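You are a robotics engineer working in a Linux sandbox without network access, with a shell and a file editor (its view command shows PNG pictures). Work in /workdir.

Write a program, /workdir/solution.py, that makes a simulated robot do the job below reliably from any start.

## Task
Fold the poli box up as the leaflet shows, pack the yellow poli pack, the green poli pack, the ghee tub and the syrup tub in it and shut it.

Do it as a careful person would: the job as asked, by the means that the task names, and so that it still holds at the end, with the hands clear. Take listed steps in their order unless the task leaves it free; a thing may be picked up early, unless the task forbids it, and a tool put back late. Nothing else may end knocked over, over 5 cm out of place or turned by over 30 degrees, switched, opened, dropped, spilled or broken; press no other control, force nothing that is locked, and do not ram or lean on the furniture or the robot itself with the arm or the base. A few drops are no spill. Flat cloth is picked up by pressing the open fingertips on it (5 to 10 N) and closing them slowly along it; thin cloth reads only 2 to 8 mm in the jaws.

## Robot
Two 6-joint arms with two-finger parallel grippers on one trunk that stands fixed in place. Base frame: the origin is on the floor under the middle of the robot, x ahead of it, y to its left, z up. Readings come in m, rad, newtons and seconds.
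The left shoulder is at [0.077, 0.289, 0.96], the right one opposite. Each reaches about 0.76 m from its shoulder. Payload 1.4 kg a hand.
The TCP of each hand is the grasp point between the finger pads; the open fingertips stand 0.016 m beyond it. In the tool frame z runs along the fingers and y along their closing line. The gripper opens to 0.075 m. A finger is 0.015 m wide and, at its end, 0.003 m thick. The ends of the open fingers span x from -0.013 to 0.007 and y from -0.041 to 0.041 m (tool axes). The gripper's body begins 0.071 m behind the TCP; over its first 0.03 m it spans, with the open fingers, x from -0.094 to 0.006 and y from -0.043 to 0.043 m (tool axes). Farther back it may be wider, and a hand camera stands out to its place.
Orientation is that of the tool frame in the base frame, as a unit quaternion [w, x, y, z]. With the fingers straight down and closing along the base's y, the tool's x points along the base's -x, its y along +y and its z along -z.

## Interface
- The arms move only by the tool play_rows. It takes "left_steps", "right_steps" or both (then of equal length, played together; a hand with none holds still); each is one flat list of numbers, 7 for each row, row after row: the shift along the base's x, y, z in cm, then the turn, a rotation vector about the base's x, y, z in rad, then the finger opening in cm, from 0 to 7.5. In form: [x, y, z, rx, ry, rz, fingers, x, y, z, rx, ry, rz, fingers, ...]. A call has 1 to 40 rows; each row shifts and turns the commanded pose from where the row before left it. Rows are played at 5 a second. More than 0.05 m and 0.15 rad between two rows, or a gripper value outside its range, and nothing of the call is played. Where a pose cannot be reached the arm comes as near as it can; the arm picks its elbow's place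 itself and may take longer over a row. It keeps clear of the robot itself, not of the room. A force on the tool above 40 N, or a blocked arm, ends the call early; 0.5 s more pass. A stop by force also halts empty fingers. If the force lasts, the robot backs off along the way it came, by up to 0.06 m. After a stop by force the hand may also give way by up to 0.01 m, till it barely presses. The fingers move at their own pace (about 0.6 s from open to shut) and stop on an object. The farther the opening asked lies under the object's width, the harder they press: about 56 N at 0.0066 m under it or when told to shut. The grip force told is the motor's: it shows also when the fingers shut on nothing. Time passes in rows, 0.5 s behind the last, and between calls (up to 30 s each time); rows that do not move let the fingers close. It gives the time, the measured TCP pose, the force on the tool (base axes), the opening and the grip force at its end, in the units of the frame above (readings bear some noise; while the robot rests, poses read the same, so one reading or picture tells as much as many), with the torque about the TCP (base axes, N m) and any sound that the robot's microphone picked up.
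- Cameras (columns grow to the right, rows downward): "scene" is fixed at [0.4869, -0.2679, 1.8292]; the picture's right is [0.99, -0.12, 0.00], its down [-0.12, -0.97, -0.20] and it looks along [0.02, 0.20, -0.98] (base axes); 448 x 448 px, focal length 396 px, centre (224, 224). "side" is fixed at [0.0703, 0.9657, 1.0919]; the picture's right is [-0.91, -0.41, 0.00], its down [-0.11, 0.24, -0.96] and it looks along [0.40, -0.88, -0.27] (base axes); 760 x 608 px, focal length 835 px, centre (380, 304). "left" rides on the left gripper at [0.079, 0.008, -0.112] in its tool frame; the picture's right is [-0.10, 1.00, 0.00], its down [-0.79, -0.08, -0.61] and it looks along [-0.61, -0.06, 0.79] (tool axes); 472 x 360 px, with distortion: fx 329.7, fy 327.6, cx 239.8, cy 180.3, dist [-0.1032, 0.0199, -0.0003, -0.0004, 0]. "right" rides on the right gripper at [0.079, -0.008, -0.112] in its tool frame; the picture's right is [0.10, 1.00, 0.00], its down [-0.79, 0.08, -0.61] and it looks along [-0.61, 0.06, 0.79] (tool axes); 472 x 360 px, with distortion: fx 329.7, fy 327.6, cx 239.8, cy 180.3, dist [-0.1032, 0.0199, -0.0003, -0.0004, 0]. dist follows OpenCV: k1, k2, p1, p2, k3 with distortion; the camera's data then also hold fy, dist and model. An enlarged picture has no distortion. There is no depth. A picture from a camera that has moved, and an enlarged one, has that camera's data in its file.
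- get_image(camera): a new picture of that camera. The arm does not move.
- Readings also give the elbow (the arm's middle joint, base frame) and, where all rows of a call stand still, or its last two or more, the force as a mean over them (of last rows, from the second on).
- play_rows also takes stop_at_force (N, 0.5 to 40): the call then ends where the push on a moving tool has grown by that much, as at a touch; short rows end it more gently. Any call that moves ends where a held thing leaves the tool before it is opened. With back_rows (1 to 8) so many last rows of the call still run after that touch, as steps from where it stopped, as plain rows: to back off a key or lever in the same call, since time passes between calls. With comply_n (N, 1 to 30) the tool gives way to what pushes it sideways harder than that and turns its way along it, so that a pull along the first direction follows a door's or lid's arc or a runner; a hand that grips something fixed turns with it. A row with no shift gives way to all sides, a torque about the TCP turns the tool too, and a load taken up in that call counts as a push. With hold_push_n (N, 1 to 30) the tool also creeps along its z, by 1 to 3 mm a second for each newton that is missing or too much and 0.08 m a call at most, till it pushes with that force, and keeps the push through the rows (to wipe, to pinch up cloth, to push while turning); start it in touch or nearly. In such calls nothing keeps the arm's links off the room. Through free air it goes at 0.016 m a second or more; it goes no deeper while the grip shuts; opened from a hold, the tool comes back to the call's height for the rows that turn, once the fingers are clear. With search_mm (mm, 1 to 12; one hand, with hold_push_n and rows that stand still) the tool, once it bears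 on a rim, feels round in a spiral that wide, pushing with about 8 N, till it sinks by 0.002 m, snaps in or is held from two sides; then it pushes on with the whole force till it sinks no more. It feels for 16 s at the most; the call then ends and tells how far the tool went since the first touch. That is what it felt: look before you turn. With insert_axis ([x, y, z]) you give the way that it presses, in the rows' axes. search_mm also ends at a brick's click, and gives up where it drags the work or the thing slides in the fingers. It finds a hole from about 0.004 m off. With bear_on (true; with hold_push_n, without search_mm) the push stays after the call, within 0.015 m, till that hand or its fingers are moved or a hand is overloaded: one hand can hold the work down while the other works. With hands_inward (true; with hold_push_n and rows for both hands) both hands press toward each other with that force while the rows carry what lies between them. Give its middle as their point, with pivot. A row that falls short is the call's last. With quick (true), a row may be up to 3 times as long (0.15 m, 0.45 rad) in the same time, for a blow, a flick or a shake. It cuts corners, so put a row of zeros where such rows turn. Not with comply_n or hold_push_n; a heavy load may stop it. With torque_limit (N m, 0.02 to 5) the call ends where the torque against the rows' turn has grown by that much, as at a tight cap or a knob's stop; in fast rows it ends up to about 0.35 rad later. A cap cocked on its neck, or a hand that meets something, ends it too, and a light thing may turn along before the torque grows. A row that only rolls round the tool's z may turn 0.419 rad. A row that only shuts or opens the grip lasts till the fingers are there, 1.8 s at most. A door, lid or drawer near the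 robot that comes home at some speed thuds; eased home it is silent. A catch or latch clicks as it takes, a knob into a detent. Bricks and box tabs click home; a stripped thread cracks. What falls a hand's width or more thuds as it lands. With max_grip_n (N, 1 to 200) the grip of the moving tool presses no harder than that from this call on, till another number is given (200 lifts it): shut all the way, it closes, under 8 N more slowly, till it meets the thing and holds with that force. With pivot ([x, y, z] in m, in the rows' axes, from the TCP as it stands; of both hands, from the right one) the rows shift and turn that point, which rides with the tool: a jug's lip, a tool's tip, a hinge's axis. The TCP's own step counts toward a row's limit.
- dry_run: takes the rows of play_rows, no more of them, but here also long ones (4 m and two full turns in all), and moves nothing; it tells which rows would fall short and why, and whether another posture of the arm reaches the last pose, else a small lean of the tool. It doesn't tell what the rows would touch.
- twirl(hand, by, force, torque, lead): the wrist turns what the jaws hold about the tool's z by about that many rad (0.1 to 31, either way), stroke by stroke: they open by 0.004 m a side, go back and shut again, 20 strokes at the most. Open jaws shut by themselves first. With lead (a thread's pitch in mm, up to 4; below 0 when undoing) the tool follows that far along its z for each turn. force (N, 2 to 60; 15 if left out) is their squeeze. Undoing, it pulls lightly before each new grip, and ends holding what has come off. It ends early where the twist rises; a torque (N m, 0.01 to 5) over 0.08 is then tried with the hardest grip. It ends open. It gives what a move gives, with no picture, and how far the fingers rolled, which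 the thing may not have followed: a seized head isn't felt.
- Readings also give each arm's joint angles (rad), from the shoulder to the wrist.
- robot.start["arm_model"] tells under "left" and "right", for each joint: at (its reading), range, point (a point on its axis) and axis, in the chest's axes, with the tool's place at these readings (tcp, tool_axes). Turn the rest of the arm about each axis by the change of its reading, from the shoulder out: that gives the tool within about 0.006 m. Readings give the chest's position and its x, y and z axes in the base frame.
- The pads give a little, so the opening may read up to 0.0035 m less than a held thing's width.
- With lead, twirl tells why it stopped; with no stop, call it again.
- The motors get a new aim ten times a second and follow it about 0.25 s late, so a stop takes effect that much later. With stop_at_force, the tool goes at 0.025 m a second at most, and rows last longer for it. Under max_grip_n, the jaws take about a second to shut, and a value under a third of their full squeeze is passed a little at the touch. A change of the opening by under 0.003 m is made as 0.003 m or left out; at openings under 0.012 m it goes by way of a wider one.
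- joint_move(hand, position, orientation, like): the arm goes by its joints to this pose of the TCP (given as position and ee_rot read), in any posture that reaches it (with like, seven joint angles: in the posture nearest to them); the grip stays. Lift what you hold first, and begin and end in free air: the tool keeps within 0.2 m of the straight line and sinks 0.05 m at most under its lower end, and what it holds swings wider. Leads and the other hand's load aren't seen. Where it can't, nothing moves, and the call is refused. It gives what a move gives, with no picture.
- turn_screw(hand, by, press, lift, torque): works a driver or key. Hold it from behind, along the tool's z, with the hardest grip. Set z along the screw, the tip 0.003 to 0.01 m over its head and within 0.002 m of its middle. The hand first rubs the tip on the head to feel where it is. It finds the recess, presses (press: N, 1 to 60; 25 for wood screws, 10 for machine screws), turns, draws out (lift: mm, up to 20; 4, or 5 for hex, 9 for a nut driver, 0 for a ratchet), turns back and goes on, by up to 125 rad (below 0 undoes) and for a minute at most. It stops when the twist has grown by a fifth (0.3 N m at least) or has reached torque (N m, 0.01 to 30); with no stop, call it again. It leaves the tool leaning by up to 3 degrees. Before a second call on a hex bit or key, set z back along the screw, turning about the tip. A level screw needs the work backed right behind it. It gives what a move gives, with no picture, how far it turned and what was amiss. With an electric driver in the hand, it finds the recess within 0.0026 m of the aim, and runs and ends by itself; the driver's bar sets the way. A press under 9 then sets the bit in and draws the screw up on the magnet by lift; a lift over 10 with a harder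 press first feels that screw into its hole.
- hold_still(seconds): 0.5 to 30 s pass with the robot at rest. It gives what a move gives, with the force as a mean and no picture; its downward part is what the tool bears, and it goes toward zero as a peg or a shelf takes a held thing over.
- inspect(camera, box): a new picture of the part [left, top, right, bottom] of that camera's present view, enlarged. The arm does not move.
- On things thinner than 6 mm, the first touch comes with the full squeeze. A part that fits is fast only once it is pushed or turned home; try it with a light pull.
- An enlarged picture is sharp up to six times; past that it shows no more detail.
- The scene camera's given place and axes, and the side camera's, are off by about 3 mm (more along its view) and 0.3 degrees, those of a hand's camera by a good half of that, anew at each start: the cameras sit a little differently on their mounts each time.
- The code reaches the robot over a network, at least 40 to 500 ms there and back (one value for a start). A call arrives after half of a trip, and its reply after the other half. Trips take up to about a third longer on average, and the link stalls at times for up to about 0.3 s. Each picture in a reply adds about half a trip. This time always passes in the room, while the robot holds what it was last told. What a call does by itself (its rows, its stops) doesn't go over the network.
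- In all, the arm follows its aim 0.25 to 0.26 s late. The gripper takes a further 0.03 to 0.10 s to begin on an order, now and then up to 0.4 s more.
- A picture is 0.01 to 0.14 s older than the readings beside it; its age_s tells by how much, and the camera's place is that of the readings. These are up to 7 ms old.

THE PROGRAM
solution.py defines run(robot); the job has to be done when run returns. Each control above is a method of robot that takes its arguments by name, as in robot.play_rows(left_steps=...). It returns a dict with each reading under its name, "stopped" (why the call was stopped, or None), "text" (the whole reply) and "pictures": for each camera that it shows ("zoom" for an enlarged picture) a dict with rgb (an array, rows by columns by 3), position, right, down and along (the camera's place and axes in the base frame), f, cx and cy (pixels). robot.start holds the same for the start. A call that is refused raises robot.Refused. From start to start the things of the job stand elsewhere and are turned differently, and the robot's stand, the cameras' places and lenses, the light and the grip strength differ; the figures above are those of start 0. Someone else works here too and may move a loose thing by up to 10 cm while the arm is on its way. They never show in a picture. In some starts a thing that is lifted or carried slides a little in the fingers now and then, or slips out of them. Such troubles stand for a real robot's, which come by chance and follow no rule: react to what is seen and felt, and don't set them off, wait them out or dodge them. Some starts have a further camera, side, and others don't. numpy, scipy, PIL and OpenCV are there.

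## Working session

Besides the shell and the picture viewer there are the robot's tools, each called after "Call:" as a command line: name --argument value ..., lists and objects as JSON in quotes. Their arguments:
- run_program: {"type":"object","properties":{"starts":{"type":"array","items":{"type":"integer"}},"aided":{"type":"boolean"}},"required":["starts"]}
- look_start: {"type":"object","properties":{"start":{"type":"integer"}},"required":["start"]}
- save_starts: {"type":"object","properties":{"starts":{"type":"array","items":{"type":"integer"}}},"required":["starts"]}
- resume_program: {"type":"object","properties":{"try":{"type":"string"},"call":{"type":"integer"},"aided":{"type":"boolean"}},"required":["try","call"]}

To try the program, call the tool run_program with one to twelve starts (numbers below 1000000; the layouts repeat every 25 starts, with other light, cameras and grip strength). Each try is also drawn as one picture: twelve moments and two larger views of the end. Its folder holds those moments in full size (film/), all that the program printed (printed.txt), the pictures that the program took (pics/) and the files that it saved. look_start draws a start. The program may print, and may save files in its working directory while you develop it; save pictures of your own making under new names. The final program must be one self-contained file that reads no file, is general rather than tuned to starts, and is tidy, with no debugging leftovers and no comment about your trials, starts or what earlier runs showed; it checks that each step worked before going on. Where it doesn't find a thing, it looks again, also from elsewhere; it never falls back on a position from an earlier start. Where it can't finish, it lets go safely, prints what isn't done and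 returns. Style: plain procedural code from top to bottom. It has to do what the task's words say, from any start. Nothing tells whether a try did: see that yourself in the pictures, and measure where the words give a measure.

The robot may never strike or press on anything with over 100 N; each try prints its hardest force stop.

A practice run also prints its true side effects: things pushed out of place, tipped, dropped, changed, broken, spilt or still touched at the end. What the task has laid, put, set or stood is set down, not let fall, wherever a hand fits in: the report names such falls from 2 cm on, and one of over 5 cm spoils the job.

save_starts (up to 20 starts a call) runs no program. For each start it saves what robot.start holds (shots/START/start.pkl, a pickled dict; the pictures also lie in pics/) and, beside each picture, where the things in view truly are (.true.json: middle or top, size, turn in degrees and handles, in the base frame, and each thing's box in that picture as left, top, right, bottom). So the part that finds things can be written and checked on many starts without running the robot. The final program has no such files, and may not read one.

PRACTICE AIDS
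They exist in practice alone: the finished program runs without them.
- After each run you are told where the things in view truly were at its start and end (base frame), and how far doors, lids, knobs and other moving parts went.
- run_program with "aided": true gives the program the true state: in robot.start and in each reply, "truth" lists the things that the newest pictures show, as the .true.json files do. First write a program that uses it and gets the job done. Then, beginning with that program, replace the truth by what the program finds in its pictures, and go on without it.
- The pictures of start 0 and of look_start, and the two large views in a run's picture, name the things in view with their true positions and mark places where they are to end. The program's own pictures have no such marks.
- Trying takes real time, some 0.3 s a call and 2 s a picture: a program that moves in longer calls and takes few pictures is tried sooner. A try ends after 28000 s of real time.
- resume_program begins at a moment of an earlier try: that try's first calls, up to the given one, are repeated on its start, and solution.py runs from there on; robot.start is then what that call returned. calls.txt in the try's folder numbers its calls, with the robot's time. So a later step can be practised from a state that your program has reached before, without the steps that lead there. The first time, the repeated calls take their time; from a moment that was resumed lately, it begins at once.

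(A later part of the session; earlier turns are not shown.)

```bash
cd /workdir; cat dev/10_geom.py dev/20_arm.py
```

```text
import numpy as np
import cv2
from scipy import ndimage
from scipy.spatial.transform import Rotation

MM = 0.001
HANDS = ("left", "right")
EX, EY, EZ = np.eye(3)
TABLE = 0.74
DOWN = np.diag([-1.0, 1.0, -1.0])
S = {}  # all that is known of the robot and the room


class Trouble(Exception):
    """The job cannot go on."""


# ---------------------------------------------------------------- geometry

def unit(v):
    return np.asarray(v, float) / np.linalg.norm(v)


def rot(v):
    return cv2.Rodrigues(np.asarray(v, float))[0]


def turn(axis, degrees):
    return rot(np.asarray(axis, float) * np.radians(degrees))


def rotvec(R):
    return Rotation.from_matrix(R).as_rotvec()


def from_quat(q):
    return Rotation.from_quat([q[1], q[2], q[3], q[0]]).as_matrix()


# ---------------------------------------------------------------- the blank
# Box frame: X across, Y from the front wall to the lid, Z up from the table; lengths in mm.

CARD = 3.0


def mirrored(points):
    return [(-x, y) for x, y in points[::-1]]


def both_halves(points):
    return points + mirrored(points)


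SIDE = [(91.5, -94), (139.6, -94), (139.6, 94), (91.5, 94)]
FRONT_EAR = [(94.8, -93.3), (94.8, -153), (127.5, -153), (137.7, -133), (137.7, -93.3)]
BACK_EAR = [(137.7, 93.3), (137.7, 128.5), (127.5, 148.3), (94.8, 148.3), (94.8, 93.3)]
WING = [(87, 151), (95, 153), (103, 158.5), (111, 167), (119, 179.5), (127, 195), (127, 305.4), (87, 321)]
# name: parent, point on the crease, axis of folding, outline (anticlockwise)
PANELS = {
    "base": (None, (0, 0), EZ, both_halves([(91.5, -96.5), (91.5, 96.5)])),
    "left side": ("base", (-91.5, 0), EY, mirrored(SIDE)),
    "right side": ("base", (91.5, 0), -EY, SIDE),
    "left front ear": ("left side", (0, -93.3), -EX, mirrored(FRONT_EAR)),
    "right front ear": ("right side", (0, -93.3), -EX, FRONT_EAR),
    "left back ear": ("left side", (0, 93.3), EX, mirrored(BACK_EAR)),
    "right back ear": ("right side", (0, 93.3), EX, BACK_EAR),
    "front wall": ("base", (0, -96.5), -EX, both_halves([(92.9, -144.5), (92.9, -96.5)])),
    "wall top": ("front wall", (0, -144.5), -EX, both_halves([(88.6, -151.5), (89, -144.5)])),
    "inner wall": ("wall top", (0, -151.5), -EX, both_halves(
        [(32.5, -198), (34, -201), (66, -201), (67.5, -198), (85.8, -198), (88.6, -151.5)])),
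    "back wall": ("base", (0, 96.5), EX, both_halves([(91.5, 96.5), (91.5, 144.6)])),
    "lid": ("back wall", (0, 144.6), EX, both_halves([(87, 144.6), (87, 327.6)])),
    "left lid wing": ("lid", (-87, 0), EY, mirrored(WING)),
    "right lid wing": ("lid", (87, 0), -EY, WING),
    "lid flap": ("lid", (0, 327.6), EX, both_halves([(82, 327.6), (70.6, 367.5)])),
}
SLOTS = [[(x - 18.5, -92.7), (x - 18.5, -88), (x + 18.5, -88), (x + 18.5, -92.7)] for x in (-50.5, 50.5)]


def panel_frames(angles):
    """For each panel (R, t), which takes its points from the flat blank to the folded box."""
    frames = {"base": (np.eye(3), np.zeros(3))}
    for name, (parent, point, axis, _) in PANELS.items():
        if parent:
            R, t = frames[parent]
            M, p = turn(axis, angles[name]), np.array([*point, CARD / 2])
            frames[name] = (R @ M, R @ (p - M @ p) + t)
    return frames


def to_world(points, box=None):
    x, y, z, yaw = S["box"] if box is None else box
    return np.asarray(points, float) * MM @ rot(EZ * yaw).T + [x, y, z]


def to_box(points):
    return (np.asarray(points, float) - S["box"][:3]) @ box_axes() / MM


def box_axes():
    return rot(EZ * S["box"][3])


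def along_outline(outline, step):
    """Points along a polygon and the outward normals there."""
    points, normals = [], []
    outline = np.array(outline, float)
    for a, b in zip(outline, np.roll(outline, -1, 0)):
        length = np.linalg.norm(b - a)
        if length > 6:
            n = max(1, int(length / step))
            points += [a + (b - a) * (k + 0.5) / n for k in range(n)]
            normals += [np.array([b[1] - a[1], a[0] - b[0]]) / length] * n
    return np.array(points), np.array(normals)


def within(outline, points):
    shape = np.array(outline, np.float32)
    return np.array([cv2.pointPolygonTest(shape, (float(x), float(y)), False) >= 0 for x, y in points])


def flat_edges():
    """Points and normals along the cut edges of the flat blank."""
    points, normals = [], []
    for _, _, _, outline in PANELS.values():
        p, n = along_outline(outline, 4)
        free = ~np.any([within(panel[3], p + n) for panel in PANELS.values()], 0)
        points.append(p[free])
        normals.append(n[free])
    for slot in SLOTS:
        p, n = along_outline(slot, 2)
        points.append(p)
        normals.append(n)
    points, normals = np.vstack(points), np.vstack(normals)
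    return np.c_[points, np.full(len(points), CARD)], np.c_[normals, np.zeros(len(points))]


# ---------------------------------------------------------------- the arms
# A pose is (place of the TCP, tool axes, opening in mm, force and moment that the tool exerts), all as they truly are.

JOINTS = [0, 1, 3, 4, 5, 6]
TIP = 16.0  # mm from the TCP to the fingertips
UPPER_ARM, FOREARM, WRIST_LENGTH, ELBOW_OFFSET = 0.264, 0.2523, 0.074, 0.24
WRIST = np.array([-0.044, 0.0, -0.1663])  # where the last two axes meet, in the tool frame
LINK_WEIGHTS = np.array([0.0, 13.7, 9.8, 4.4, 3.9, 6.9])
STIFFNESS = np.array([80.0, 80.0, 80.0, 10.0, 10.0, 10.0])
FRICTION = np.radians(0.22)  # how far a joint trails its command
LOAD_FLEX = np.radians([0, 0.01, 0.1, 0.6, 0.6, 0])  # how far a link gives beyond its motor, per N m
NO_LOAD = np.zeros(6)
# joint offsets, joint flex per N m, shift and turn of the camera on its mount
ARM_GUESS = np.r_[np.zeros(6), np.radians([0, 0.07, 0.3, 0.7, 0.65, 0]), np.zeros(6)]
ARM_DOUBT = np.r_[np.radians([1, 1.5, 1.5, 2, 2, 3]), np.radians([1e-3, 0.04, 0.12, 0.35, 0.3, 1e-3]),
                  [0.0015] * 3, [0.003] * 3]


def forward(hand, q):
    """The tool's place and axes, and the joints' points and axes, at one or many sets of joint angles."""
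    foot, side = S["feet"][hand]
    yaw, lean, bend, pitch, sway, roll = np.moveaxis(q, -1, 0)[..., None]
    h, a = np.cos(yaw) * EX + np.sin(side * yaw) * EY, np.cos(yaw) * EY - np.sin(side * yaw) * EX
    pitch = lean + bend + pitch
    upper, fore, d = (np.sin(t) * h + np.cos(t) * EZ for t in (lean, lean + bend - ELBOW_OFFSET, pitch))
    n = np.sin(pitch) * EZ - np.cos(pitch) * h
    z = np.sin(sway) * d + side * np.cos(sway) * a
    y = np.sin(sway) * a - side * np.cos(sway) * d
    c, s = np.cos(roll), np.sin(side * roll)
    R = np.stack([s * y - c * n, c * y + s * n, z], -1)
    points = foot + np.cumsum(np.stack([0 * h, 0.02 * h, UPPER_ARM * upper, FOREARM * fore, WRIST_LENGTH * d, 0 * h], -2), -2)
    return points[..., 5, :] - R @ WRIST, R, points, np.stack([side * EZ + 0 * h, a, a, a, -side * n, side * z], -2)


def inverse(hand, p, R):
    """Joint angles for one or many tool poses, and the room (rad) left to the joints' ends."""
    foot, side = S["feet"][hand]
    z = R[..., 2]
    wrist = p + R @ WRIST
    h = (wrist - foot) * [1, 1, 0]
    h /= np.linalg.norm(h, axis=-1, keepdims=True)
    a = np.cross(EZ, h)
    pitch = np.arctan2((z * h).sum(-1), z[..., 2]) % (2 * np.pi)
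    d = np.sin(pitch)[..., None] * h + np.cos(pitch)[..., None] * EZ
    shoulder, knuckle = foot + 0.02 * h, wrist - WRIST_LENGTH * d
    v = knuckle - shoulder
    span = np.linalg.norm(v, axis=-1)
    lean = np.arctan2((v * h).sum(-1), v[..., 2]) - np.arccos(
        np.clip((span ** 2 + UPPER_ARM ** 2 - FOREARM ** 2) / (2 * span * UPPER_ARM), -1, 1))
    bend = np.arccos(np.clip((span ** 2 - UPPER_ARM ** 2 - FOREARM ** 2) / (2 * UPPER_ARM * FOREARM), -1, 1))
    n = np.cross(d, a)
    roll = np.arctan2((R[..., 1] * n).sum(-1), -(R[..., 0] * n).sum(-1))
    q = np.stack([side * np.arctan2(h[..., 1], h[..., 0]), lean, bend + ELBOW_OFFSET, pitch - lean - bend - ELBOW_OFFSET,
                  np.pi / 2 - side * np.arcsin(np.clip((z * a).sum(-1), -1, 1)), side * roll], -1)
    room = np.minimum(q - S["ranges"][hand][:, 0], S["ranges"][hand][:, 1] - q).min(-1)
    return q, np.minimum(room, (UPPER_ARM + FOREARM - span) * 8)


def jacobian(hand, q):
    p, _, points, axes = forward(hand, q)
    return np.concatenate([np.cross(axes, p[..., None, :] - points), axes], -1)


def joint_errors(hand, q, load=NO_LOAD, cal=None):
    """By how much the joints truly stand beyond their readings."""
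    cal = S["cal"][hand] if cal is None else cal
    p, R, points, axes = forward(hand, q)
    centres = np.vstack([(points[:4] + points[1:5]) / 2, points[5] + np.outer([0.035, 0.065], R[:, 2])])
    moments = np.cumsum((centres * LINK_WEIGHTS[:, None])[::-1], 0)[::-1]
    weights = np.cumsum(LINK_WEIGHTS[::-1])[::-1]
    torques = (np.cross(moments - points * weights[:, None], -EZ) * axes).sum(1)
    return cal[:6] + cal[6:12] * torques - LOAD_FLEX * (np.c_[np.cross(axes, p - points), axes] @ load)


def joints(hand, reply=None):
    return np.array((reply or S["reply"])[hand + "_joint angles"])[JOINTS]


def read_pose(hand):
    return np.array(S["reply"][hand + "_position"]), from_quat(S["reply"][hand + "_ee_rot"])


def gap(hand):
    return S["reply"][hand + "_finger_gap"] / MM


def felt(hand):
    """The force and moment that the tool exerts, from how far the joints stay behind their commands."""
    q = joints(hand)
    J = jacobian(hand, q)
    torques = STIFFNESS * (inverse(hand, *S["sent"][hand])[0] - q - S["lead"][hand])
    scale = np.diag([1, 1, 1, 0.05, 0.05, 0.05]) * 20
    A = J @ scale / (STIFFNESS * FRICTION)[:, None]
    return scale @ np.linalg.solve(A.T @ A + np.eye(6), A.T @ (torques / (STIFFNESS * FRICTION)))


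def true_pose(hand):
    q = joints(hand)
    return (*forward(hand, q + joint_errors(hand, q, felt(hand)))[:2], gap(hand), NO_LOAD)


def rebase(hand):
    """Take up the robot's own view that the hand is commanded to where it stands."""
    S["sent"][hand], S["lead"][hand] = read_pose(hand), np.zeros(6)
    S["aim"][hand] = true_pose(hand)


def begin(robot):
    start = robot.start
    S.update(robot=robot, reply=start, feet={}, ranges={}, cal={}, aim={}, sent={}, lead={}, unsure=set())
    for hand in HANDS:
        model = start["arm_model"][hand]
        S["feet"][hand] = np.add(start["chest position"], [*model["point"][0][:2], 0]), model["axis"][0][2]
        S["ranges"][hand] = np.array(model["range"])[JOINTS]
        S["cal"][hand] = ARM_GUESS.copy()
        rebase(hand)


def between(a, b, s):
    """The pose at the fraction s of the way from a to b."""
    return a[0] + (b[0] - a[0]) * s, rot(rotvec(b[1] @ a[1].T) * s) @ a[1], a[2] + (b[2] - a[2]) * s, a[3] + (b[3] - a[3]) * s


def line(a, b, step=35.0, rows=1):
    """Rows from pose a to pose b, at most step mm apart."""
    angle = np.linalg.norm(rotvec(b[1] @ a[1].T))
    n = int(np.ceil(max(rows, np.linalg.norm(b[0] - a[0]) / (step * MM), angle / min(0.12, step * 0.012),
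                        np.linalg.norm(b[3][:3] - a[3][:3]) / 1.5)))
    return [between(a, b, (k + 1) / n) for k in range(n)]


def play(paths, **options):
    """Move the hands through poses, one a row. Gives the reason if the move was cut short."""
    count = max(len(path) for path in paths.values())
    for first in range(0, count, 40):
        steps = {}
        for hand, path in paths.items():
            (p0, R0), flat = S["sent"][hand], []
            q = inverse(hand, *S["aim"][hand][:2])[0]
            for k in range(first, min(first + 40, count)):
                p, R, opening, load = S["aim"][hand] = path[min(k, len(path) - 1)]
                before, q = q, inverse(hand, p, R)[0]
                S["lead"][hand] = np.clip(S["lead"][hand] + 2 * (q - before), -FRICTION, FRICTION)
                command = q - joint_errors(hand, q, load) + jacobian(hand, q) @ load / STIFFNESS + S["lead"][hand]
                command = np.clip(command, S["ranges"][hand][:, 0] + [0, 0, 0.3, 0, 0, 0], S["ranges"][hand][:, 1])
                p, R = forward(hand, command)[:2]
                shift, spin = p - p0, rotvec(R @ R0.T)
                shift *= min(1.0, 0.049 / (np.linalg.norm(shift) + 1e-9))
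                spin *= min(1.0, 0.148 / (np.linalg.norm(spin) + 1e-9))
                flat += [*(shift * 100), *spin, np.clip(opening / 10, 0, 7.5)]
                p0, R0 = p0 + shift, rot(spin) @ R0
            S["sent"][hand] = p0, R0
            steps[hand + "_steps"] = [float(v) for v in flat]
        S["reply"] = S["robot"].play_rows(**steps, **options)
        if S["reply"]["stopped"] or "hand out of reach" in S["reply"]["text"]:
            for hand in paths:
                opening = S["aim"][hand][2]
                rebase(hand)
                S["unsure"].add(hand)
                S["aim"][hand] = (*S["aim"][hand][:2], opening, NO_LOAD)
            print("short:", [l[-150:] for l in S["reply"]["text"].splitlines() if "reach" in l or "stopped" in l])
            return S["reply"]["stopped"] or "out of reach"
    return None


def move(hand, *poses, step=35.0, rows=1, **options):
    path, last = [], S["aim"][hand]
    for pose in poses:
        path += line(last, pose, step, rows)
        last = pose
    return play({hand: path}, **options)


def tool(point, axes, opening, at=(0, 0, TIP), force=(0, 0, 0), moment=(0, 0, 0)):
    """The pose that has the tool's point `at` (mm) at `point` and exerts a force there; all else in the box frame."""
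    B, arm = box_axes(), axes @ np.asarray(at, float)
    load = np.r_[B @ force, B @ (np.cross(arm * MM, force) + moment)]
    return to_world(np.asarray(point, float) - arm), B @ axes, float(opening), load


def heading(hand, p):
    v = p - S["feet"][hand][0]
    return np.degrees(np.arctan2(v[1], v[0]))


def pose_at(hand, q, opening):
    return (*forward(hand, q)[:2], opening, NO_LOAD)


def swing(hand, q0, q1, opening):
    """Rows that turn the joints evenly from q0 to q1."""
    way = np.linalg.norm(forward(hand, q0)[0] - forward(hand, q1)[0])
    n = int(np.ceil(max(way / 0.03, np.abs(q1 - q0).sum() / 0.16, np.abs(q1 - q0).max() / 0.1, 1)))
    return [pose_at(hand, q0 + (q1 - q0) * (k + 1) / n, opening) for k in range(n)]


def raised(pose, height):
    return pose[0] + EZ * max(0.0, TABLE + height * MM - pose[0][2]), pose[1], pose[2], NO_LOAD
```

```bash
cd /workdir; cat dev/25_plan.py dev/50_fold.py
```

```text
# ---------------------------------------------------------------- keeping clear
# The arms are modelled as balls, obstacles as convex solids (A, b), which hold the points x with A x <= b.

# x, y, z and radius in the tool frame (mm); a finger's y counts from its pad
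FINGER_BALLS = np.array([
    (-1, 2, 11, 5), (3, 3, -2, 5), (-17, 3, -1, 6), (2, 5, -20, 7), (-31, 5, -19, 8), (0, 7, -40, 9), (-24, 7, -42, 12),
    (-48, 7, -36, 10), (-70, 8, -52, 11), (-88, 9, -58, 11), (-6, 11, -60, 14)], float)
HAND_BALLS = np.array([
    (-10, 30, -80, 20), (-10, -30, -80, 20), (-80, 32, -76, 22), (-80, -32, -76, 22), (-44, 24, -80, 24), (-44, -24, -80, 24),
    (-44, 0, -118, 33), (-74, 0, -98, 20), (88, 0, -113, 24), (48, 0, -119, 12), (12, 0, -124, 12)], float)
RADII = MM * np.r_[FINGER_BALLS[:, 3], FINGER_BALLS[:, 3], HAND_BALLS[:, 3], 35, 38, 50, [36] * 6]
TIP_BALLS = [0, len(FINGER_BALLS)]
BIG_BALLS = np.r_[TIP_BALLS, 6, 6 + len(FINGER_BALLS), np.flatnonzero(RADII > 0.0125)]
FRONT_BALLS = np.arange(2 * len(FINGER_BALLS) + len(HAND_BALLS))
PARKED = np.array([-0.35, 0.1, 1.55, 1.3, np.pi / 2, 0.0])


def other(hand):
    return HANDS[1 - HANDS.index(hand)]


def block(centre, axes, half):
    A = np.vstack([axes.T, -axes.T])
    return A, A @ centre + np.r_[half, half]


SHELF = block(np.array([0.06, 0, 0.841]), np.eye(3), [0.12, 0.438, 0.063])


def slab(name, frames):
    """A panel of the box as an obstacle."""
    outline = cv2.convexHull(np.array(PANELS[name][3], np.float32))[:, 0].astype(float)
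    sides = np.roll(outline, -1, 0) - outline
    A = np.vstack([np.c_[sides[:, 1], -sides[:, 0], 0 * sides[:, 0]] / np.linalg.norm(sides, axis=1)[:, None], EZ, -EZ])
    b = np.r_[(A[:-2, :2] * outline).sum(1), CARD, 0] * MM
    R, t = frames[name]
    A = A @ (box_axes() @ R).T
    return A, b + A @ to_world(t)


def panels(skip=(), **changes):
    """The raised panels as obstacles."""
    frames = panel_frames({**S["angles"], **changes})
    return [slab(name, frames) for name, (R, t) in frames.items() if name not in skip and (R[2, 2] < 0.99 or t[2] > 8)]


def balls(hand, q, opening):
    """The middles of the arm's balls, at one or many sets of joint angles."""
    p, R, points, axes = forward(hand, q)
    finger = FINGER_BALLS[:, :3] + np.asarray(opening, float)[..., None, None] / 2 * EY
    local = np.concatenate([finger, finger * [1, -1, 1], HAND_BALLS[:, :3] + 0 * finger[..., :1, :]], -2) * MM
    elbow, knuckle, wrist = (points[..., k, :] for k in (2, 3, 4))
    above = np.cross(knuckle - elbow, axes[..., 1, :]) / FOREARM
    links = [wrist, wrist - S["feet"][hand][1] * 0.066 * axes[..., 4, :], knuckle + 0.15 * (wrist - knuckle)]
    links += [knuckle + (elbow - knuckle) * s + 0.018 * above for s in (0.15, 0.3, 0.45, 0.6, 0.8, 1)]
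    return np.concatenate([p[..., None, :] + local @ np.swapaxes(R, -1, -2), np.stack(links, -2)], -2), points


def distance(middles, solid):
    return ((middles @ solid[0].T - solid[1]).max(-1) - RADII).min(-1)


def assess(hand, paths, solids):
    """For paths of equal length: the least clearance (mm), and the balls as they stand and as they are commanded."""
    p, R, opening, load = (np.array([[pose[k] for pose in path] for path in paths]) for k in range(4))
    q, room = inverse(hand, p, R)
    command = q + (jacobian(hand, q) @ load[..., None])[..., 0] / STIFFNESS
    room = np.minimum(room, np.minimum(command - S["ranges"][hand][:, 0], S["ranges"][hand][:, 1] - command).min(-1))
    (middles, points), (sent, _) = balls(hand, q, opening), balls(hand, command, opening)
    gaps = [(room - 0.03) * 0.25, (room > 0.03) - 0.5, np.delete(middles[..., 2] - RADII, TIP_BALLS, -1).min(-1) - TABLE + 0.012]
    gaps.append(2 * (0.1 - np.linalg.norm(forward(hand, command)[0] - p, axis=-1)))
    gaps += [distance(middles, solid) for solid in (SHELF, *S["room"].values(), *solids)] + [distance(sent, SHELF) - 0.012]
    upper_arm = np.stack([points[..., 1, :] + (points[..., 2, :] - points[..., 1, :]) * s for s in (-0.15, 0.1, 0.35, 0.6)], -2)
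    own = np.linalg.norm(middles[..., FRONT_BALLS, None, :] - upper_arm[..., None, :, :], axis=-1).min(-1)
    gaps.append((own - RADII[FRONT_BALLS]).min(-1) - 0.05)
    return np.min(gaps, (0, 2)) / MM, np.concatenate([middles, sent], 1)


def apart(one, many):
    """The least distance (mm) between the balls of one path and those of each of many paths."""
    a, b = one[:, BIG_BALLS].reshape(-1, 3), many[:, :, BIG_BALLS]
    d = np.sqrt(np.maximum((a * a).sum(1) + (b * b).sum(-1)[..., None] - 2 * b @ a.T, 0)) - np.tile(RADII[BIG_BALLS], len(one))
    return (d.min(-1) - RADII[BIG_BALLS]).min((1, 2)) / MM


def rank(options, solids, enough=20):
    """Options are (cost, hand, path, details). Gives those that are clear, best first, with merit and balls."""
    ranked = []
    for hand in HANDS:
        own = [option for option in options if option[1] == hand]
        if own:
            gaps, middles = assess(hand, [option[2] for option in own], solids)
            ranked += [(min(g, enough) - option[0], option, m) for g, m, option in zip(gaps, middles, own) if g > 0]
    return sorted(ranked, key=lambda entry: -entry[0])


def choose(works, holds):
    """The best pair of ranked options, one for each hand, in which the arms keep apart and the blank does not spin."""
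    best = (-np.inf, None, None)
    for hand in HANDS:
        partners = [entry for entry in holds if entry[1][1] != hand]
        if not partners:
            continue
        merits, middles = np.array([entry[0] for entry in partners]), np.array([entry[2] for entry in partners])
        for merit, option, own in [entry for entry in works if entry[1][1] == hand][:40]:
            twist = np.abs([np.cross(p - middles[:, 0, 0], load[:3])[:, 2] + load[5] for p, _, _, load in option[2]]).max(0)
            total = merit + merits - 40 * np.maximum(twist - 0.2, 0)
            fit = np.flatnonzero((twist < 0.5) & (total + 30 > best[0]))[:250]
            if len(fit):
                gaps = apart(own, middles[fit])
                total = np.where(gaps > 0, total[fit] + np.minimum(gaps, 30), -np.inf)
                if total.max() > best[0]:
                    best = total.max(), option, partners[fit[total.argmax()]][1]
    return best


def travel(hand, pose, height=90, solids=None, **options):
    """Go up, across by the joints, and down to a pose, by the lowest way that is clear."""
    start = S["aim"][hand]
    rest = assess(other(hand), [[S["aim"][other(hand)]]], [])[1]
    solids = panels() if solids is None and "box" in S else solids or []
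    best = (-np.inf, None)
    for lift in (height, height + 50, height + 110, height + 170):
        q0, q1 = (np.clip(inverse(hand, *raised(a, lift)[:2])[0], *S["ranges"][hand].T) for a in (start, pose))
        middle = (q0 + q1) / 2
        for via in (middle, middle - [0, 0.35, 0, -0.2, 0, 0], (middle + PARKED) / 2):
            across = swing(hand, q0, via, pose[2]) + swing(hand, via, q1, pose[2])
            middles = balls(hand, inverse(hand, *(np.array([a[k] for a in across]) for k in (0, 1)))[0], [a[2] for a in across])[0]
            clear = min(min(distance(middles, solid).min() for solid in (SHELF, *S["room"].values(), *solids)) / MM,
                        apart(middles, rest)[0], ((middles[..., 2] - RADII).min() - TABLE) / MM - 25, 25)
            if clear > best[0] + 2:
                best = clear, line(start, pose_at(hand, q0, start[2])) + across
            if clear >= 25:
                break
        if best[0] >= 25:
            break
    if best[0] < 5:
        print("tight travel", hand, best[0])
    return play({hand: best[1] + line(best[1][-1], pose, 25)}, **options)


def park(hand):
    """Lift the hand and put it out of the way."""
    travel(hand, pose_at(hand, PARKED, S["aim"][hand][2]), 130)
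    if hand in S["unsure"]:
        p, R = S["sent"][hand]
        S["reply"] = S["robot"].joint_move(hand=hand, position=p.tolist(), like=S["reply"][hand + "_joint angles"],
                                           orientation=np.roll(Rotation.from_matrix(R).as_quat(), 1).tolist())
        S["unsure"].discard(hand)


# ---------------------------------------------------------------- folding

TORQUE = 1.6  # what a crease needs to go on folding, N mm for each mm of its length
OVERFOLD = 152.0  # folded this far, a crease comes back to about a right angle


def springs_back_to(angle):
    return max(0.0, 0.62 * (angle - 13))


def on_panel(name, point, angle=None):
    """Where a point of the flat blank is now, or would be with its panel at this angle."""
    point = np.asarray(point, float)
    while name != "base":
        parent, hinge, axis, _ = PANELS[name]
        hinge = np.array([*hinge, CARD / 2])
        point = turn(axis, S["angles"][name] if angle is None else angle) @ (point - hinge) + hinge
        name, angle = parent, None
    return point


def facing(out, flip):
    """Tool axes with the fingers straight down, closing along a direction."""
    return np.array([np.cross(flip * out, -EZ), flip * out, -EZ]).T


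def pad_corner(axes, side, opening):
    """The lowest corner of a finger's pad, in the tool frame."""
    return np.array([np.clip(-60 * axes[2, 0], -6.3, 6.3), side * opening / 2, TIP])


def holds_at(places, press, push=(0, 0, 0)):
    """Options for pressing the blank on the table with shut fingers, at places (cost, x, y)."""
    options = []
    for hand in HANDS:
        for cost, x, y in places:
            ahead = turn(EZ, heading(hand, to_world([x, y, 0])) - np.degrees(S["box"][3]))
            for tilt, sway in ((0, 0), (15, -15), (15, 15), (22, 0), (32, -15), (32, 15), (35, 0), (46, 0)):
                for roll in (-90, -45, 0, 45, 90):
                    axes = ahead @ turn(EY, -tilt) @ turn(EX, sway) @ turn(EZ, roll) @ DOWN
                    pose = tool((x, y, CARD + 2 + tilt / 15), axes, 0, force=np.add(push, -EZ * press))
                    options.append((cost + tilt / 12 + abs(sway) / 15 + abs(roll) / 60, hand, [pose], press))
    return options


def take_hold(hold):
    _, hand, (pose,), press = hold
    loose = (*pose[:3], NO_LOAD)
    travel(hand, (pose[0] + EZ * 0.012, *loose[1:]))
    move(hand, loose, loaded(pose, -EZ * press), step=4)


def loaded(pose, force):
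    """The pose with a force (base frame) at the fingertips."""
    return (*pose[:3], np.r_[force, np.cross(pose[1][:, 2] * TIP * MM, force)])


def work(hand, poses, hold, step=5.0, rows=1):
    """Move one hand while the other holds the blank down and against its push."""
    path, last = [], S["aim"][hand]
    for pose in poses:
        path += line(last, pose, step, rows)
        last = pose
    held = [loaded(hold[2][0], -0.65 * pose[3][:3] * [1, 1, 0] - EZ * hold[3]) for pose in path]
    return play({hand: path, hold[1]: held})
```

```bash
cd /workdir; cat dev/52_pry.py dev/55_fold2.py dev/90_dbg.py; cat /tmp/e.py
```

```text
def pry_poses(name, y, upright):
    """One fingertip bears on the base by the crease, while the other is squeezed against the side's edge and takes it up."""
    _, point, axis, _ = PANELS[name]
    out = np.cross(EZ, axis)
    side = np.sign(upright[:, 1] @ out)

    def pose(angle, off=0.0, up=0.0, load=1.0, spread=0.0):
        tip = on_panel(name, [139.6 * out[0], y, 0], angle) + out * off
        span = tip - [point[0] - 7 * out[0], y, CARD + angle / 28]
        axes, opening = turn(axis, np.degrees(np.arctan2(span[2], span @ out))) @ upright, np.linalg.norm(span)
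        outer = turn(axis, angle) @ (EZ * min(angle / 13, 1) * TORQUE * 186 / 48 - out * 12) * (off == 0) - EZ * spread
        net = -(EZ * 20 + out * 4.5 * (off == 0)) * load
        return tool(tip - span + EZ * up, axes, opening, pad_corner(axes, -side, opening), net, np.cross(span * MM, outer))

    down = [pose(0, 6, up=12, load=0), pose(0, 6, load=0), pose(0, 6, spread=5)]
    lift = [pose(0, spread=5)] * 4 + [pose(0, spread=1)] + [pose(a) for a in np.linspace(3, 27, 9)]
    return down, lift, [pose(27, 6, load=0.8), pose(20, 10, up=6, load=0)]


def plan_pry(name):
    works = []
    for y in (-55, 0, 55):
        for flip in (-1, 1):
            for lean in (-30, -15, 0, 15, 30):
                down, lift, away = strokes = pry_poses(name, y, turn(EX, lean) @ facing(EX, flip))
                works += [(abs(lean) / 2 + abs(y) / 30, hand, [down[0], lift[0], lift[-1], away[-1]], strokes) for hand in HANDS]
    ranked = rank(works, panels((name, name.replace("side", "front ear"), name.replace("side", "back ear"))))
    return (*ranked[0][:2], None) if ranked else (-np.inf, None, None)


def side_stroke(name, y, upright):
    """A pad goes under the edge of a side that stands a little off the table, takes it right over and lets it back."""
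    _, point, axis, _ = PANELS[name]
    out, rest = np.cross(EZ, axis), S["angles"][name]
    side = np.sign(upright[:, 1] @ out)

    def pose(angle, under, share=0.0, push=0.0, off=0.0, down=0.0):
        wedge, opening = np.interp(angle, (75, 160), (15, 5)), np.interp(angle, (75, 130), (75, 40))
        axes, M = turn(axis, -wedge) @ upright, turn(axis, angle)
        past = angle > 90 - wedge
        tip = on_panel(name, [139.6 * out[0], y, 0], angle) - under * (turn(axis, max(angle, 90 - wedge)) @ out) + off * out
        force = M @ (EZ * share * TORQUE * 186 / (48 - under * past) - out * push) - EZ * down
        return tool(tip, axes, opening, pad_corner(axes, side, opening), force)

    gap = min(49.5 * np.sin(np.radians(rest)), 13.0)
    stroke = [pose(rest, -12, off=11), pose(rest, gap, off=10, down=3 * (gap < 13)),
              pose(rest, gap, 0, 2, down=2 * (gap < 13)), pose(rest + 3, gap, 0.2, 4)]
    stroke += [pose(a, np.interp(a, (50, 75), (gap, 13)), min(1.0, (a - rest) / (rest / 0.62 + 13 - rest)), np.interp(a, (25, 55), (4, 0)))
               for a in np.linspace(rest + 13, OVERFOLD, 12)]
    return stroke + [pose(a, 13, (a - 86) / 64) for a in (130, 110, 92)] + [pose(80, 4, off=9)]


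def plan_side(name):
    sign = np.sign(PANELS[name][1][0])
    works = []
    for y in (-70, -35, 0, 35, 70):
        for flip in (-1, 1):
            for lean in (-30, -15, 0, 15, 30):
                stroke = side_stroke(name, y, turn(EX, lean) @ facing(EX, flip))
                works += [(abs(lean) / 3 + abs(y) / 30, hand, [stroke[k] for k in (1, 4, 7, 10, 13, 15)], stroke) for hand in HANDS]
    moving = [name, name.replace("side", "front ear"), name.replace("side", "back ear")]
    places = [(max(0, -sign * x - 20) / 5 + abs(y) / 40, x, y) for x in sign * np.array([-55, -35, -15]) for y in (-85, -55, -20, 20, 55, 85)]
    solids = panels() + panels(**{name: 120}) + panels(**{name: OVERFOLD})
    return choose(rank(works, panels(moving)), rank(holds_at(places, 15, (sign * 5, 0, 0)), solids))


def ear_stroke(name, axes):
    """The inner finger takes the ear round its crease, while the outer one comes to back the side up."""
    sx, sy = np.sign(PANELS[name][3][0])
    side = -np.sign(axes[0, 1] * sx)
    depth = 16.0
    edges = np.array([(x, 0, TIP - d) for d in range(0, 40, 2) for x in (6, -7 - 0.9 * d)])
    heights = (edges - pad_corner(axes, 0, 0)) @ axes[2]
    leading = max(edges[heights < depth], key=lambda point: -sy * (point @ axes[1]))
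    height = 47.7 - depth + (leading - pad_corner(axes, 0, 0)) @ axes[2]

    def pose(angle, share=0.0, off=0.0, lift=0.0, slack=4.0):
        c, s = np.cos(np.radians(angle)), np.sin(np.radians(angle))
        out = np.array([sx * c, sy * s, 0])
        touch = [sx * (91.5 - 33 * s), sy * (93.3 + 33 * c), height + lift] + out * (1.5 + off)
        thick = 6.0 * np.clip((110 - angle) / 40, 0, 1)
        opening = max(13.0, 93 + slack - sx * touch[0] - thick)
        force = -out * share * TORQUE * 43 / 33 * ([1, 1, 1] if angle < 115 else [0, 1, 1])
        return tool(touch, axes, opening, leading + EY * side * (opening / 2 + thick), force)

    stroke = [pose(0, off=12, lift=28), pose(0, off=12), pose(0)] + [pose(a, 1) for a in range(15, 121, 15)]
    return stroke + [pose(135, 1, slack=2), pose(152, 1, slack=0), pose(135, 0.6), pose(110, 0.3), pose(88, off=6), pose(88, off=6, lift=28)]


def flat_places():
    """Where the blank may be held against a level push."""
    places = [(0, x, y) for x in (-50, 0, 50) for y in (-55, 0, 55)]
    return places + [(1, x, y) for x in (-60, 0, 60) for y in (-180, -125, 125, 190, 260)]


def plan_ear(name):
    works = []
    for flip in (-1, 1):
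        for lean in (-35, -22, -10, 0, 10, 22, 35):
            for tilt in (-10, 0, 10):
                axes = turn(EX, lean) @ turn(EY, tilt) @ facing(EX, flip)
                stroke = ear_stroke(name, axes)
                sloping = axes[1, 0] * np.sign(PANELS[name][3][0][1]) > 0
                works += [(abs(lean) / 3 + abs(tilt) / 2 + 4 * sloping, hand, [stroke[k] for k in (0, 1, 5, 8, 12, 16)], stroke) for hand in HANDS]
    solids = panels() + panels(**{name: 60}) + panels(**{name: 120})
    return choose(rank(works, panels((name, PANELS[name][0]))), rank(holds_at(flat_places(), 14), solids))


def wall_strokes(x, upright):
    """A pad lifts the end of the inner wall; then the inner finger rolls it over, while the outer one backs the wall up."""
    side = np.sign(upright[1, 1])
    need = TORQUE * 180

    def point(y, front, top, inner):
        R, t = panel_frames({**S["angles"], "front wall": front, "wall top": top, "inner wall": inner})["inner wall"]
        return R @ [x, y, 0] + t, R[:, 2], -R[:, 1]

    def lift(front, share=0.0, push=0.0, off=0.0, down=0.0, up=0.0):
        axes = turn(EX, 3) @ upright
        tip, normal, out = point(-198, front, 7 * share, 6 * share)
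        return tool(tip - EY * off + EZ * up, axes, 75, pad_corner(axes, -side, 75), normal * share * need / 100 - out * push - EZ * down)

    def roll(front, top, inner, share=1.0, push=0.0, off=0.0, up=0.0):
        total = front + top + inner
        axes = turn(EX, np.interp(total, (190, 255), (15, 0))) @ upright
        tip, normal, out = point(-198, front, top, inner)
        tip = tip - 11 * (out if total > 90 else EZ) - 1.5 * (normal if total > 90 else EY) - EY * off + EZ * up
        opening = max(0.0, (tip[1] - 1.5 + 98 + np.interp(total, (190, 230), (5, 0))) / abs(axes[1, 1])) if total > 95 else 0.0
        force = normal * share * need / np.interp(total, (103, 115, 190, 200), (90, 42, 42, 36)) - out * push
        at = pad_corner(axes, side, opening + 3) - EZ * 1.5
        pose = tool(tip, axes, opening, at, force)
        lever = tip - [x, -96.5, 1.5]
        backing = max(0.0, (1.25 * need - np.cross(lever, force) @ -EX) / 45) * (total > 190)
        return (*pose[:3], pose[3] + tool(tip, axes, opening, at + axes.T @ ([x, -98, 46] - tip), EY * backing)[3])

    first = [lift(0, off=11, up=10), lift(0, off=11), lift(0, off=10, down=4), lift(0, 0, 2, down=4), lift(0, 0, 8, down=4),
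             lift(0, 0, 8), lift(6, 0.5, 8), lift(13, 1, 8), lift(25, 1, 8), lift(38, 1, 7), lift(27, 0.5, 3), lift(14, off=12)]
    second = [roll(15, 0, 0, 0, off=16), roll(15, 0, 0, 0, 2), roll(25, 4, 3, 0.6, 4), roll(36, 7, 6, 1, 3), roll(48, 7, 6, 1, 1)]
    second += [roll(a, 7, 6) for a in (60, 75, 90)] + [roll(90, a, 11) for a in range(15, 91, 15)]
    second += [roll(90, 90, a) for a in range(24, 85, 12)]
    return first, second


def plan_wall():
    works = []
    for x in (-20, 0, 20):
        for flip in (-1, 1):
            for lean in (-35, -22, -10, 0, 10, 22, 35):
                strokes = wall_strokes(x, turn(EY, lean) @ facing(EY, flip))
                keys = [strokes[0][k] for k in (0, 4, 9)] + [strokes[1][k] for k in (0, 7, 10, 13, 16, 19)]
                works += [(abs(lean) / 3 + abs(x) / 20, hand, keys, strokes) for hand in HANDS]
    places = [(abs(x) / 30 + max(0, y - 30) / 8, x, y) for x in (-50, -25, 0, 25, 50) for y in (10, 35, 55, 70)]
    moving = ("front wall", "wall top", "inner wall", "left front ear", "right front ear")
    return choose(rank(works, panels(moving)), rank(holds_at(places, 14, (0, -5, 0)), panels()))

import pickle, time
np.set_printoptions(precision=1, suppress=True, linewidth=200)
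LOG = []
def dump(): pickle.dump(LOG, open('log.pkl', 'wb'))
class Counter:
    def __init__(s, r, n=0): s.r = r; s.n = n; s.start = getattr(r, "start", None); s.Refused = getattr(r, "Refused", None)
    def __getattr__(s, k):
        def f(**kw):
            s.n += 1
            s.last = getattr(s.r, k)(**kw)
            if k == 'play_rows' and not s.last['stopped'] and 'out of reach' not in s.last['text']:
                for h in HANDS:
                    LOG.append((h, s.n, h + '_steps' in kw, S['sent'][h], S['lead'][h], S['aim'][h], joints(h, s.last), s.last[h + '_position'], s.last[h + '_ee_rot'], s.last[h + '_wrist_force'], s.last[h + '_moment']))
            return s.last
        return f
def save(tag):
    print('SAVED', tag, 'call', S['robot'].n)
    pickle.dump(({k: v for k, v in S.items() if k != 'robot'}, S['robot'].n), open(f'state_{tag}.pkl', 'wb'))
def load(robot, path):
    d, n = pickle.load(open(path, 'rb')); S.update(d); S.setdefault('room', {}); S.setdefault('unsure', set()); S.setdefault('angles', dict.fromkeys(PANELS, 0.0)); S['robot'] = Counter(robot, n)
SHORT = lambda n: ''.join(w[0] for w in n.split()[2:]).upper()
def angles(tag='', cam='scene'):
    if cam == 'scene': scene_picture(to_world([[-150, -200, 0], [150, -200, 0], [-150, 200, 0], [150, 200, 0]])); r = S['robot'].last
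    elif cam == 'side': r = side()
    else: r = S['robot'].get_image(camera=cam)
    T = r.get('truth', [])
    b = [t for t in T if t['name'] == 'poli box']
    print(tag, '#%d' % S['robot'].n, ' '.join(f"{SHORT(t['name'])}={t['now']:.0f}" for t in T if 'now' in t and abs(t['now']) > .6), [(to_box(t['centre']).round(), round(t['yaw'] - np.degrees(S['box'][3]), 1), t['tilt']) for t in b])
def side(at=(0, 0, 40), size=0.3):
    c = camera_of(S['side']); P = to_world(at); u = project(c, P); s = size / 2 * c['f'] / ((P - c['position']) @ c['axes'][:, 2])
    H, W = c['rgb'].shape[:2]; s = min(s, H / 2 - 1); u = np.clip(u, s, [W - s, H - s])
    return S['robot'].inspect(camera='side', box=[int(u[0] - s), int(u[1] - s), int(u[0] + s), int(u[1] + s)])
def show(h, tag=''):
    p, R = true_pose(h)[:2]; a = S['aim'][h]; B = box_axes()
    print(tag, h[0], 'tip', to_box(p + R[:, 2] * TIP * MM), 'lag', (p - a[0]) @ B / MM, 'rot', np.degrees(rotvec(R @ a[1].T)) @ B, 'F', felt(h)[:3] @ B, 'gap %.1f' % (S['reply'][h + '_finger_gap'] / MM), S['reply']['stopped'] or '', [l for l in S['reply']['text'].split('\n') if 'sound' in l or 'click' in l or 'short' in l] or '')
def setup(robot):
    begin(Counter(robot)); S['room'] = {}; S['angles'] = dict.fromkeys(PANELS, 0.0); S['side'] = robot.start['pictures'].get('side')
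    S['flat edges'] = flat_edges(); S['sights'] = []; S['cal']['scene'] = np.zeros(6)
    for h in HANDS: park(h)
    S['scene'] = scene_picture()
    S['box'], score = find_blank(S['scene'], TABLE)
    sight_blank(scene_picture(to_world([[-150, -210, 0], [150, -210, 0], [-150, 370, 0], [150, 370, 0]])), 12)
    solve_calibration()
    for h in HANDS:
        calibrate(h, 6); park(h)
    print(S['box'] * [1000, 1000, 1000, 57.296], score)
    for h in HANDS: c = S['cal'][h]; print(h, np.degrees(c[:12]), c[12:15] * 1000)
    save('cal')
def tips(h, t=''):
    p, R = true_pose(h)[:2]; g = S['reply'][h + '_finger_gap'] / MM
    print(t, 'tips', to_box(p + R @ [0, -g / 2, 16] * MM), to_box(p + R @ [0, g / 2, 16] * MM), 'F', felt(h)[:3] @ box_axes(), 'gap %.1f grip %.1f' % (g, S['reply'][h + '_finger_force']), S['reply']['stopped'] or '')
def truth(cam='scene'):
    if cam == 'scene': scene_picture(to_world([[-150, -200, 0], [150, -200, 0], [-150, 200, 0], [150, 200, 0]])); r = S['robot'].last
    elif cam == 'side': r = side()
    else: r = S['robot'].get_image(camera=cam)
    return r.get('truth', [])
def tsync(tag='', cam='side'):
    T = truth(cam); b = [t for t in T if t['name'] == 'poli box']
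    if b:
        v = np.r_[b[0]['centre'][:2], 0, np.radians(b[0]['yaw'])]
        if 'toff' not in S: S['toff'] = S['box'] - v
        old = S['box'].copy(); S['box'] = v + S['toff']
        d = (S['box'] - old) * [1000, 1000, 1000, 57.3]
    print(tag, '#%d' % S['robot'].n, ' '.join(f"{SHORT(t['name'])}={t['now']:.0f}" for t in T if 'now' in t and abs(t['now']) > .6), ('moved', d[[0, 1, 3]].round().tolist(), 'tilt', b[0]['tilt']) if b and (np.abs(d).max() > 1.1 or b[0]['tilt']) else '')
    return {t['name'][9:]: t['now'] for t in T if 'now' in t}
def fp(panel, p, **ang):
    A = {n: 0.0 for n in PANELS}; A.update({k.replace('_', ' '): v for k, v in ang.items()})
    R, t = panel_frames(A)[panel]; return R @ np.array(p, float) + t
def check(h, poses, tag=''):
    r = [inverse(h, *p[:2])[1] for p in poses]
    if min(r) < 0.02: print('ROOM', tag, h, np.round(r, 2).tolist())
def desc(o):
    if o is None: return None
    p,R=o[2][min(1,len(o[2])-1)][:2]; q=inverse(o[1],p,R)[0]
    return '%s c%.0f %s t%d r%d'%(o[1][0],o[0],to_box(p+R[:,2]*.016).round().astype(int).tolist(),np.degrees(np.arccos(-R[2,2])),np.degrees(q[5]))
def ts(tag=''):
    r = tsync(tag, 'side' if S.get('side') else 'scene'); S['angles'].update(r); return r
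def lag(h):
    p, R = true_pose(h)[:2]; a = S['aim'][h]; B = box_axes()
    return 'lag %s F %s' % (((p + R[:, 2] * .016 - a[0] - a[1][:, 2] * .016) @ B / MM).round().astype(int), (felt(h)[:3] @ B).round().astype(int))
def do_ear(name):
    m, w, hold = plan_ear(name); print(name, round(m), desc(w), desc(hold)); h = w[1]; stroke = w[3]
    take_hold(hold); travel(h, stroke[0], 80)
    work(h, stroke[:9], hold, 7); ts('  ' + lag(h)); work(h, stroke[9:13], hold, 7); ts('  ' + lag(h) + ' gap %.1f/%.1f' % (gap(h), stroke[12][2])); work(h, stroke[13:], hold, 10)
    park(h); park(hold[1]); ts('rest')
def drag1(h, d):
    hold = rank([o for o in holds_at([(0, 0, 0)], 9) if o[1] == h], panels())[0][1]; take_hold(hold); p = S['aim'][h]
    move(h, loaded((p[0] + np.r_[d, 0] * MM, *p[1:]), np.r_[unit(d) * 3.2, -9]), step=12); move(h, (*S['aim'][h][:3], NO_LOAD)); park(h); ts('dragged')
def do_pry(name):
    m, w, _ = plan_pry(name); h = w[1]; down, lift, away = w[3]; print('pry', name, round(m), desc(w))
    travel(h, down[0], 70); move(h, *down[1:], step=6)
    play({h: [(p, R, 0.0, f) for p, R, _, f in lift]}, max_grip_n=14); print('  gap %.1f grip %.1f' % (gap(h), S['reply'][h + '_finger_force']))
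    S['aim'][h] = (*S['aim'][h][:2], gap(h), S['aim'][h][3])
    move(h, *away, step=10, max_grip_n=200); park(h); ts('  rest')
def do_side(name):
    m, w, hold = plan_side(name); print(name, round(m), desc(w), desc(hold)); h = w[1]; stroke = w[3]
    take_hold(hold); travel(h, stroke[0], 60)
    for part in (stroke[:7], stroke[7:11], stroke[11:16]):
        bad = work(h, part, hold); ts('  ' + lag(h))
        if bad: raise Trouble(bad)
    work(h, stroke[16:], hold, 8)
    park(h); park(hold[1]); ts('rest')
def run(robot):
    load(robot,'/workdir/runs/020_start0/state_cal.pkl')
    for h in HANDS: park(h)
    ts()
    for n in ('right side','left side'): do_pry(n)
    save('pry')
    for n in ('right side','left side'): do_side(n); save(n[0])
```

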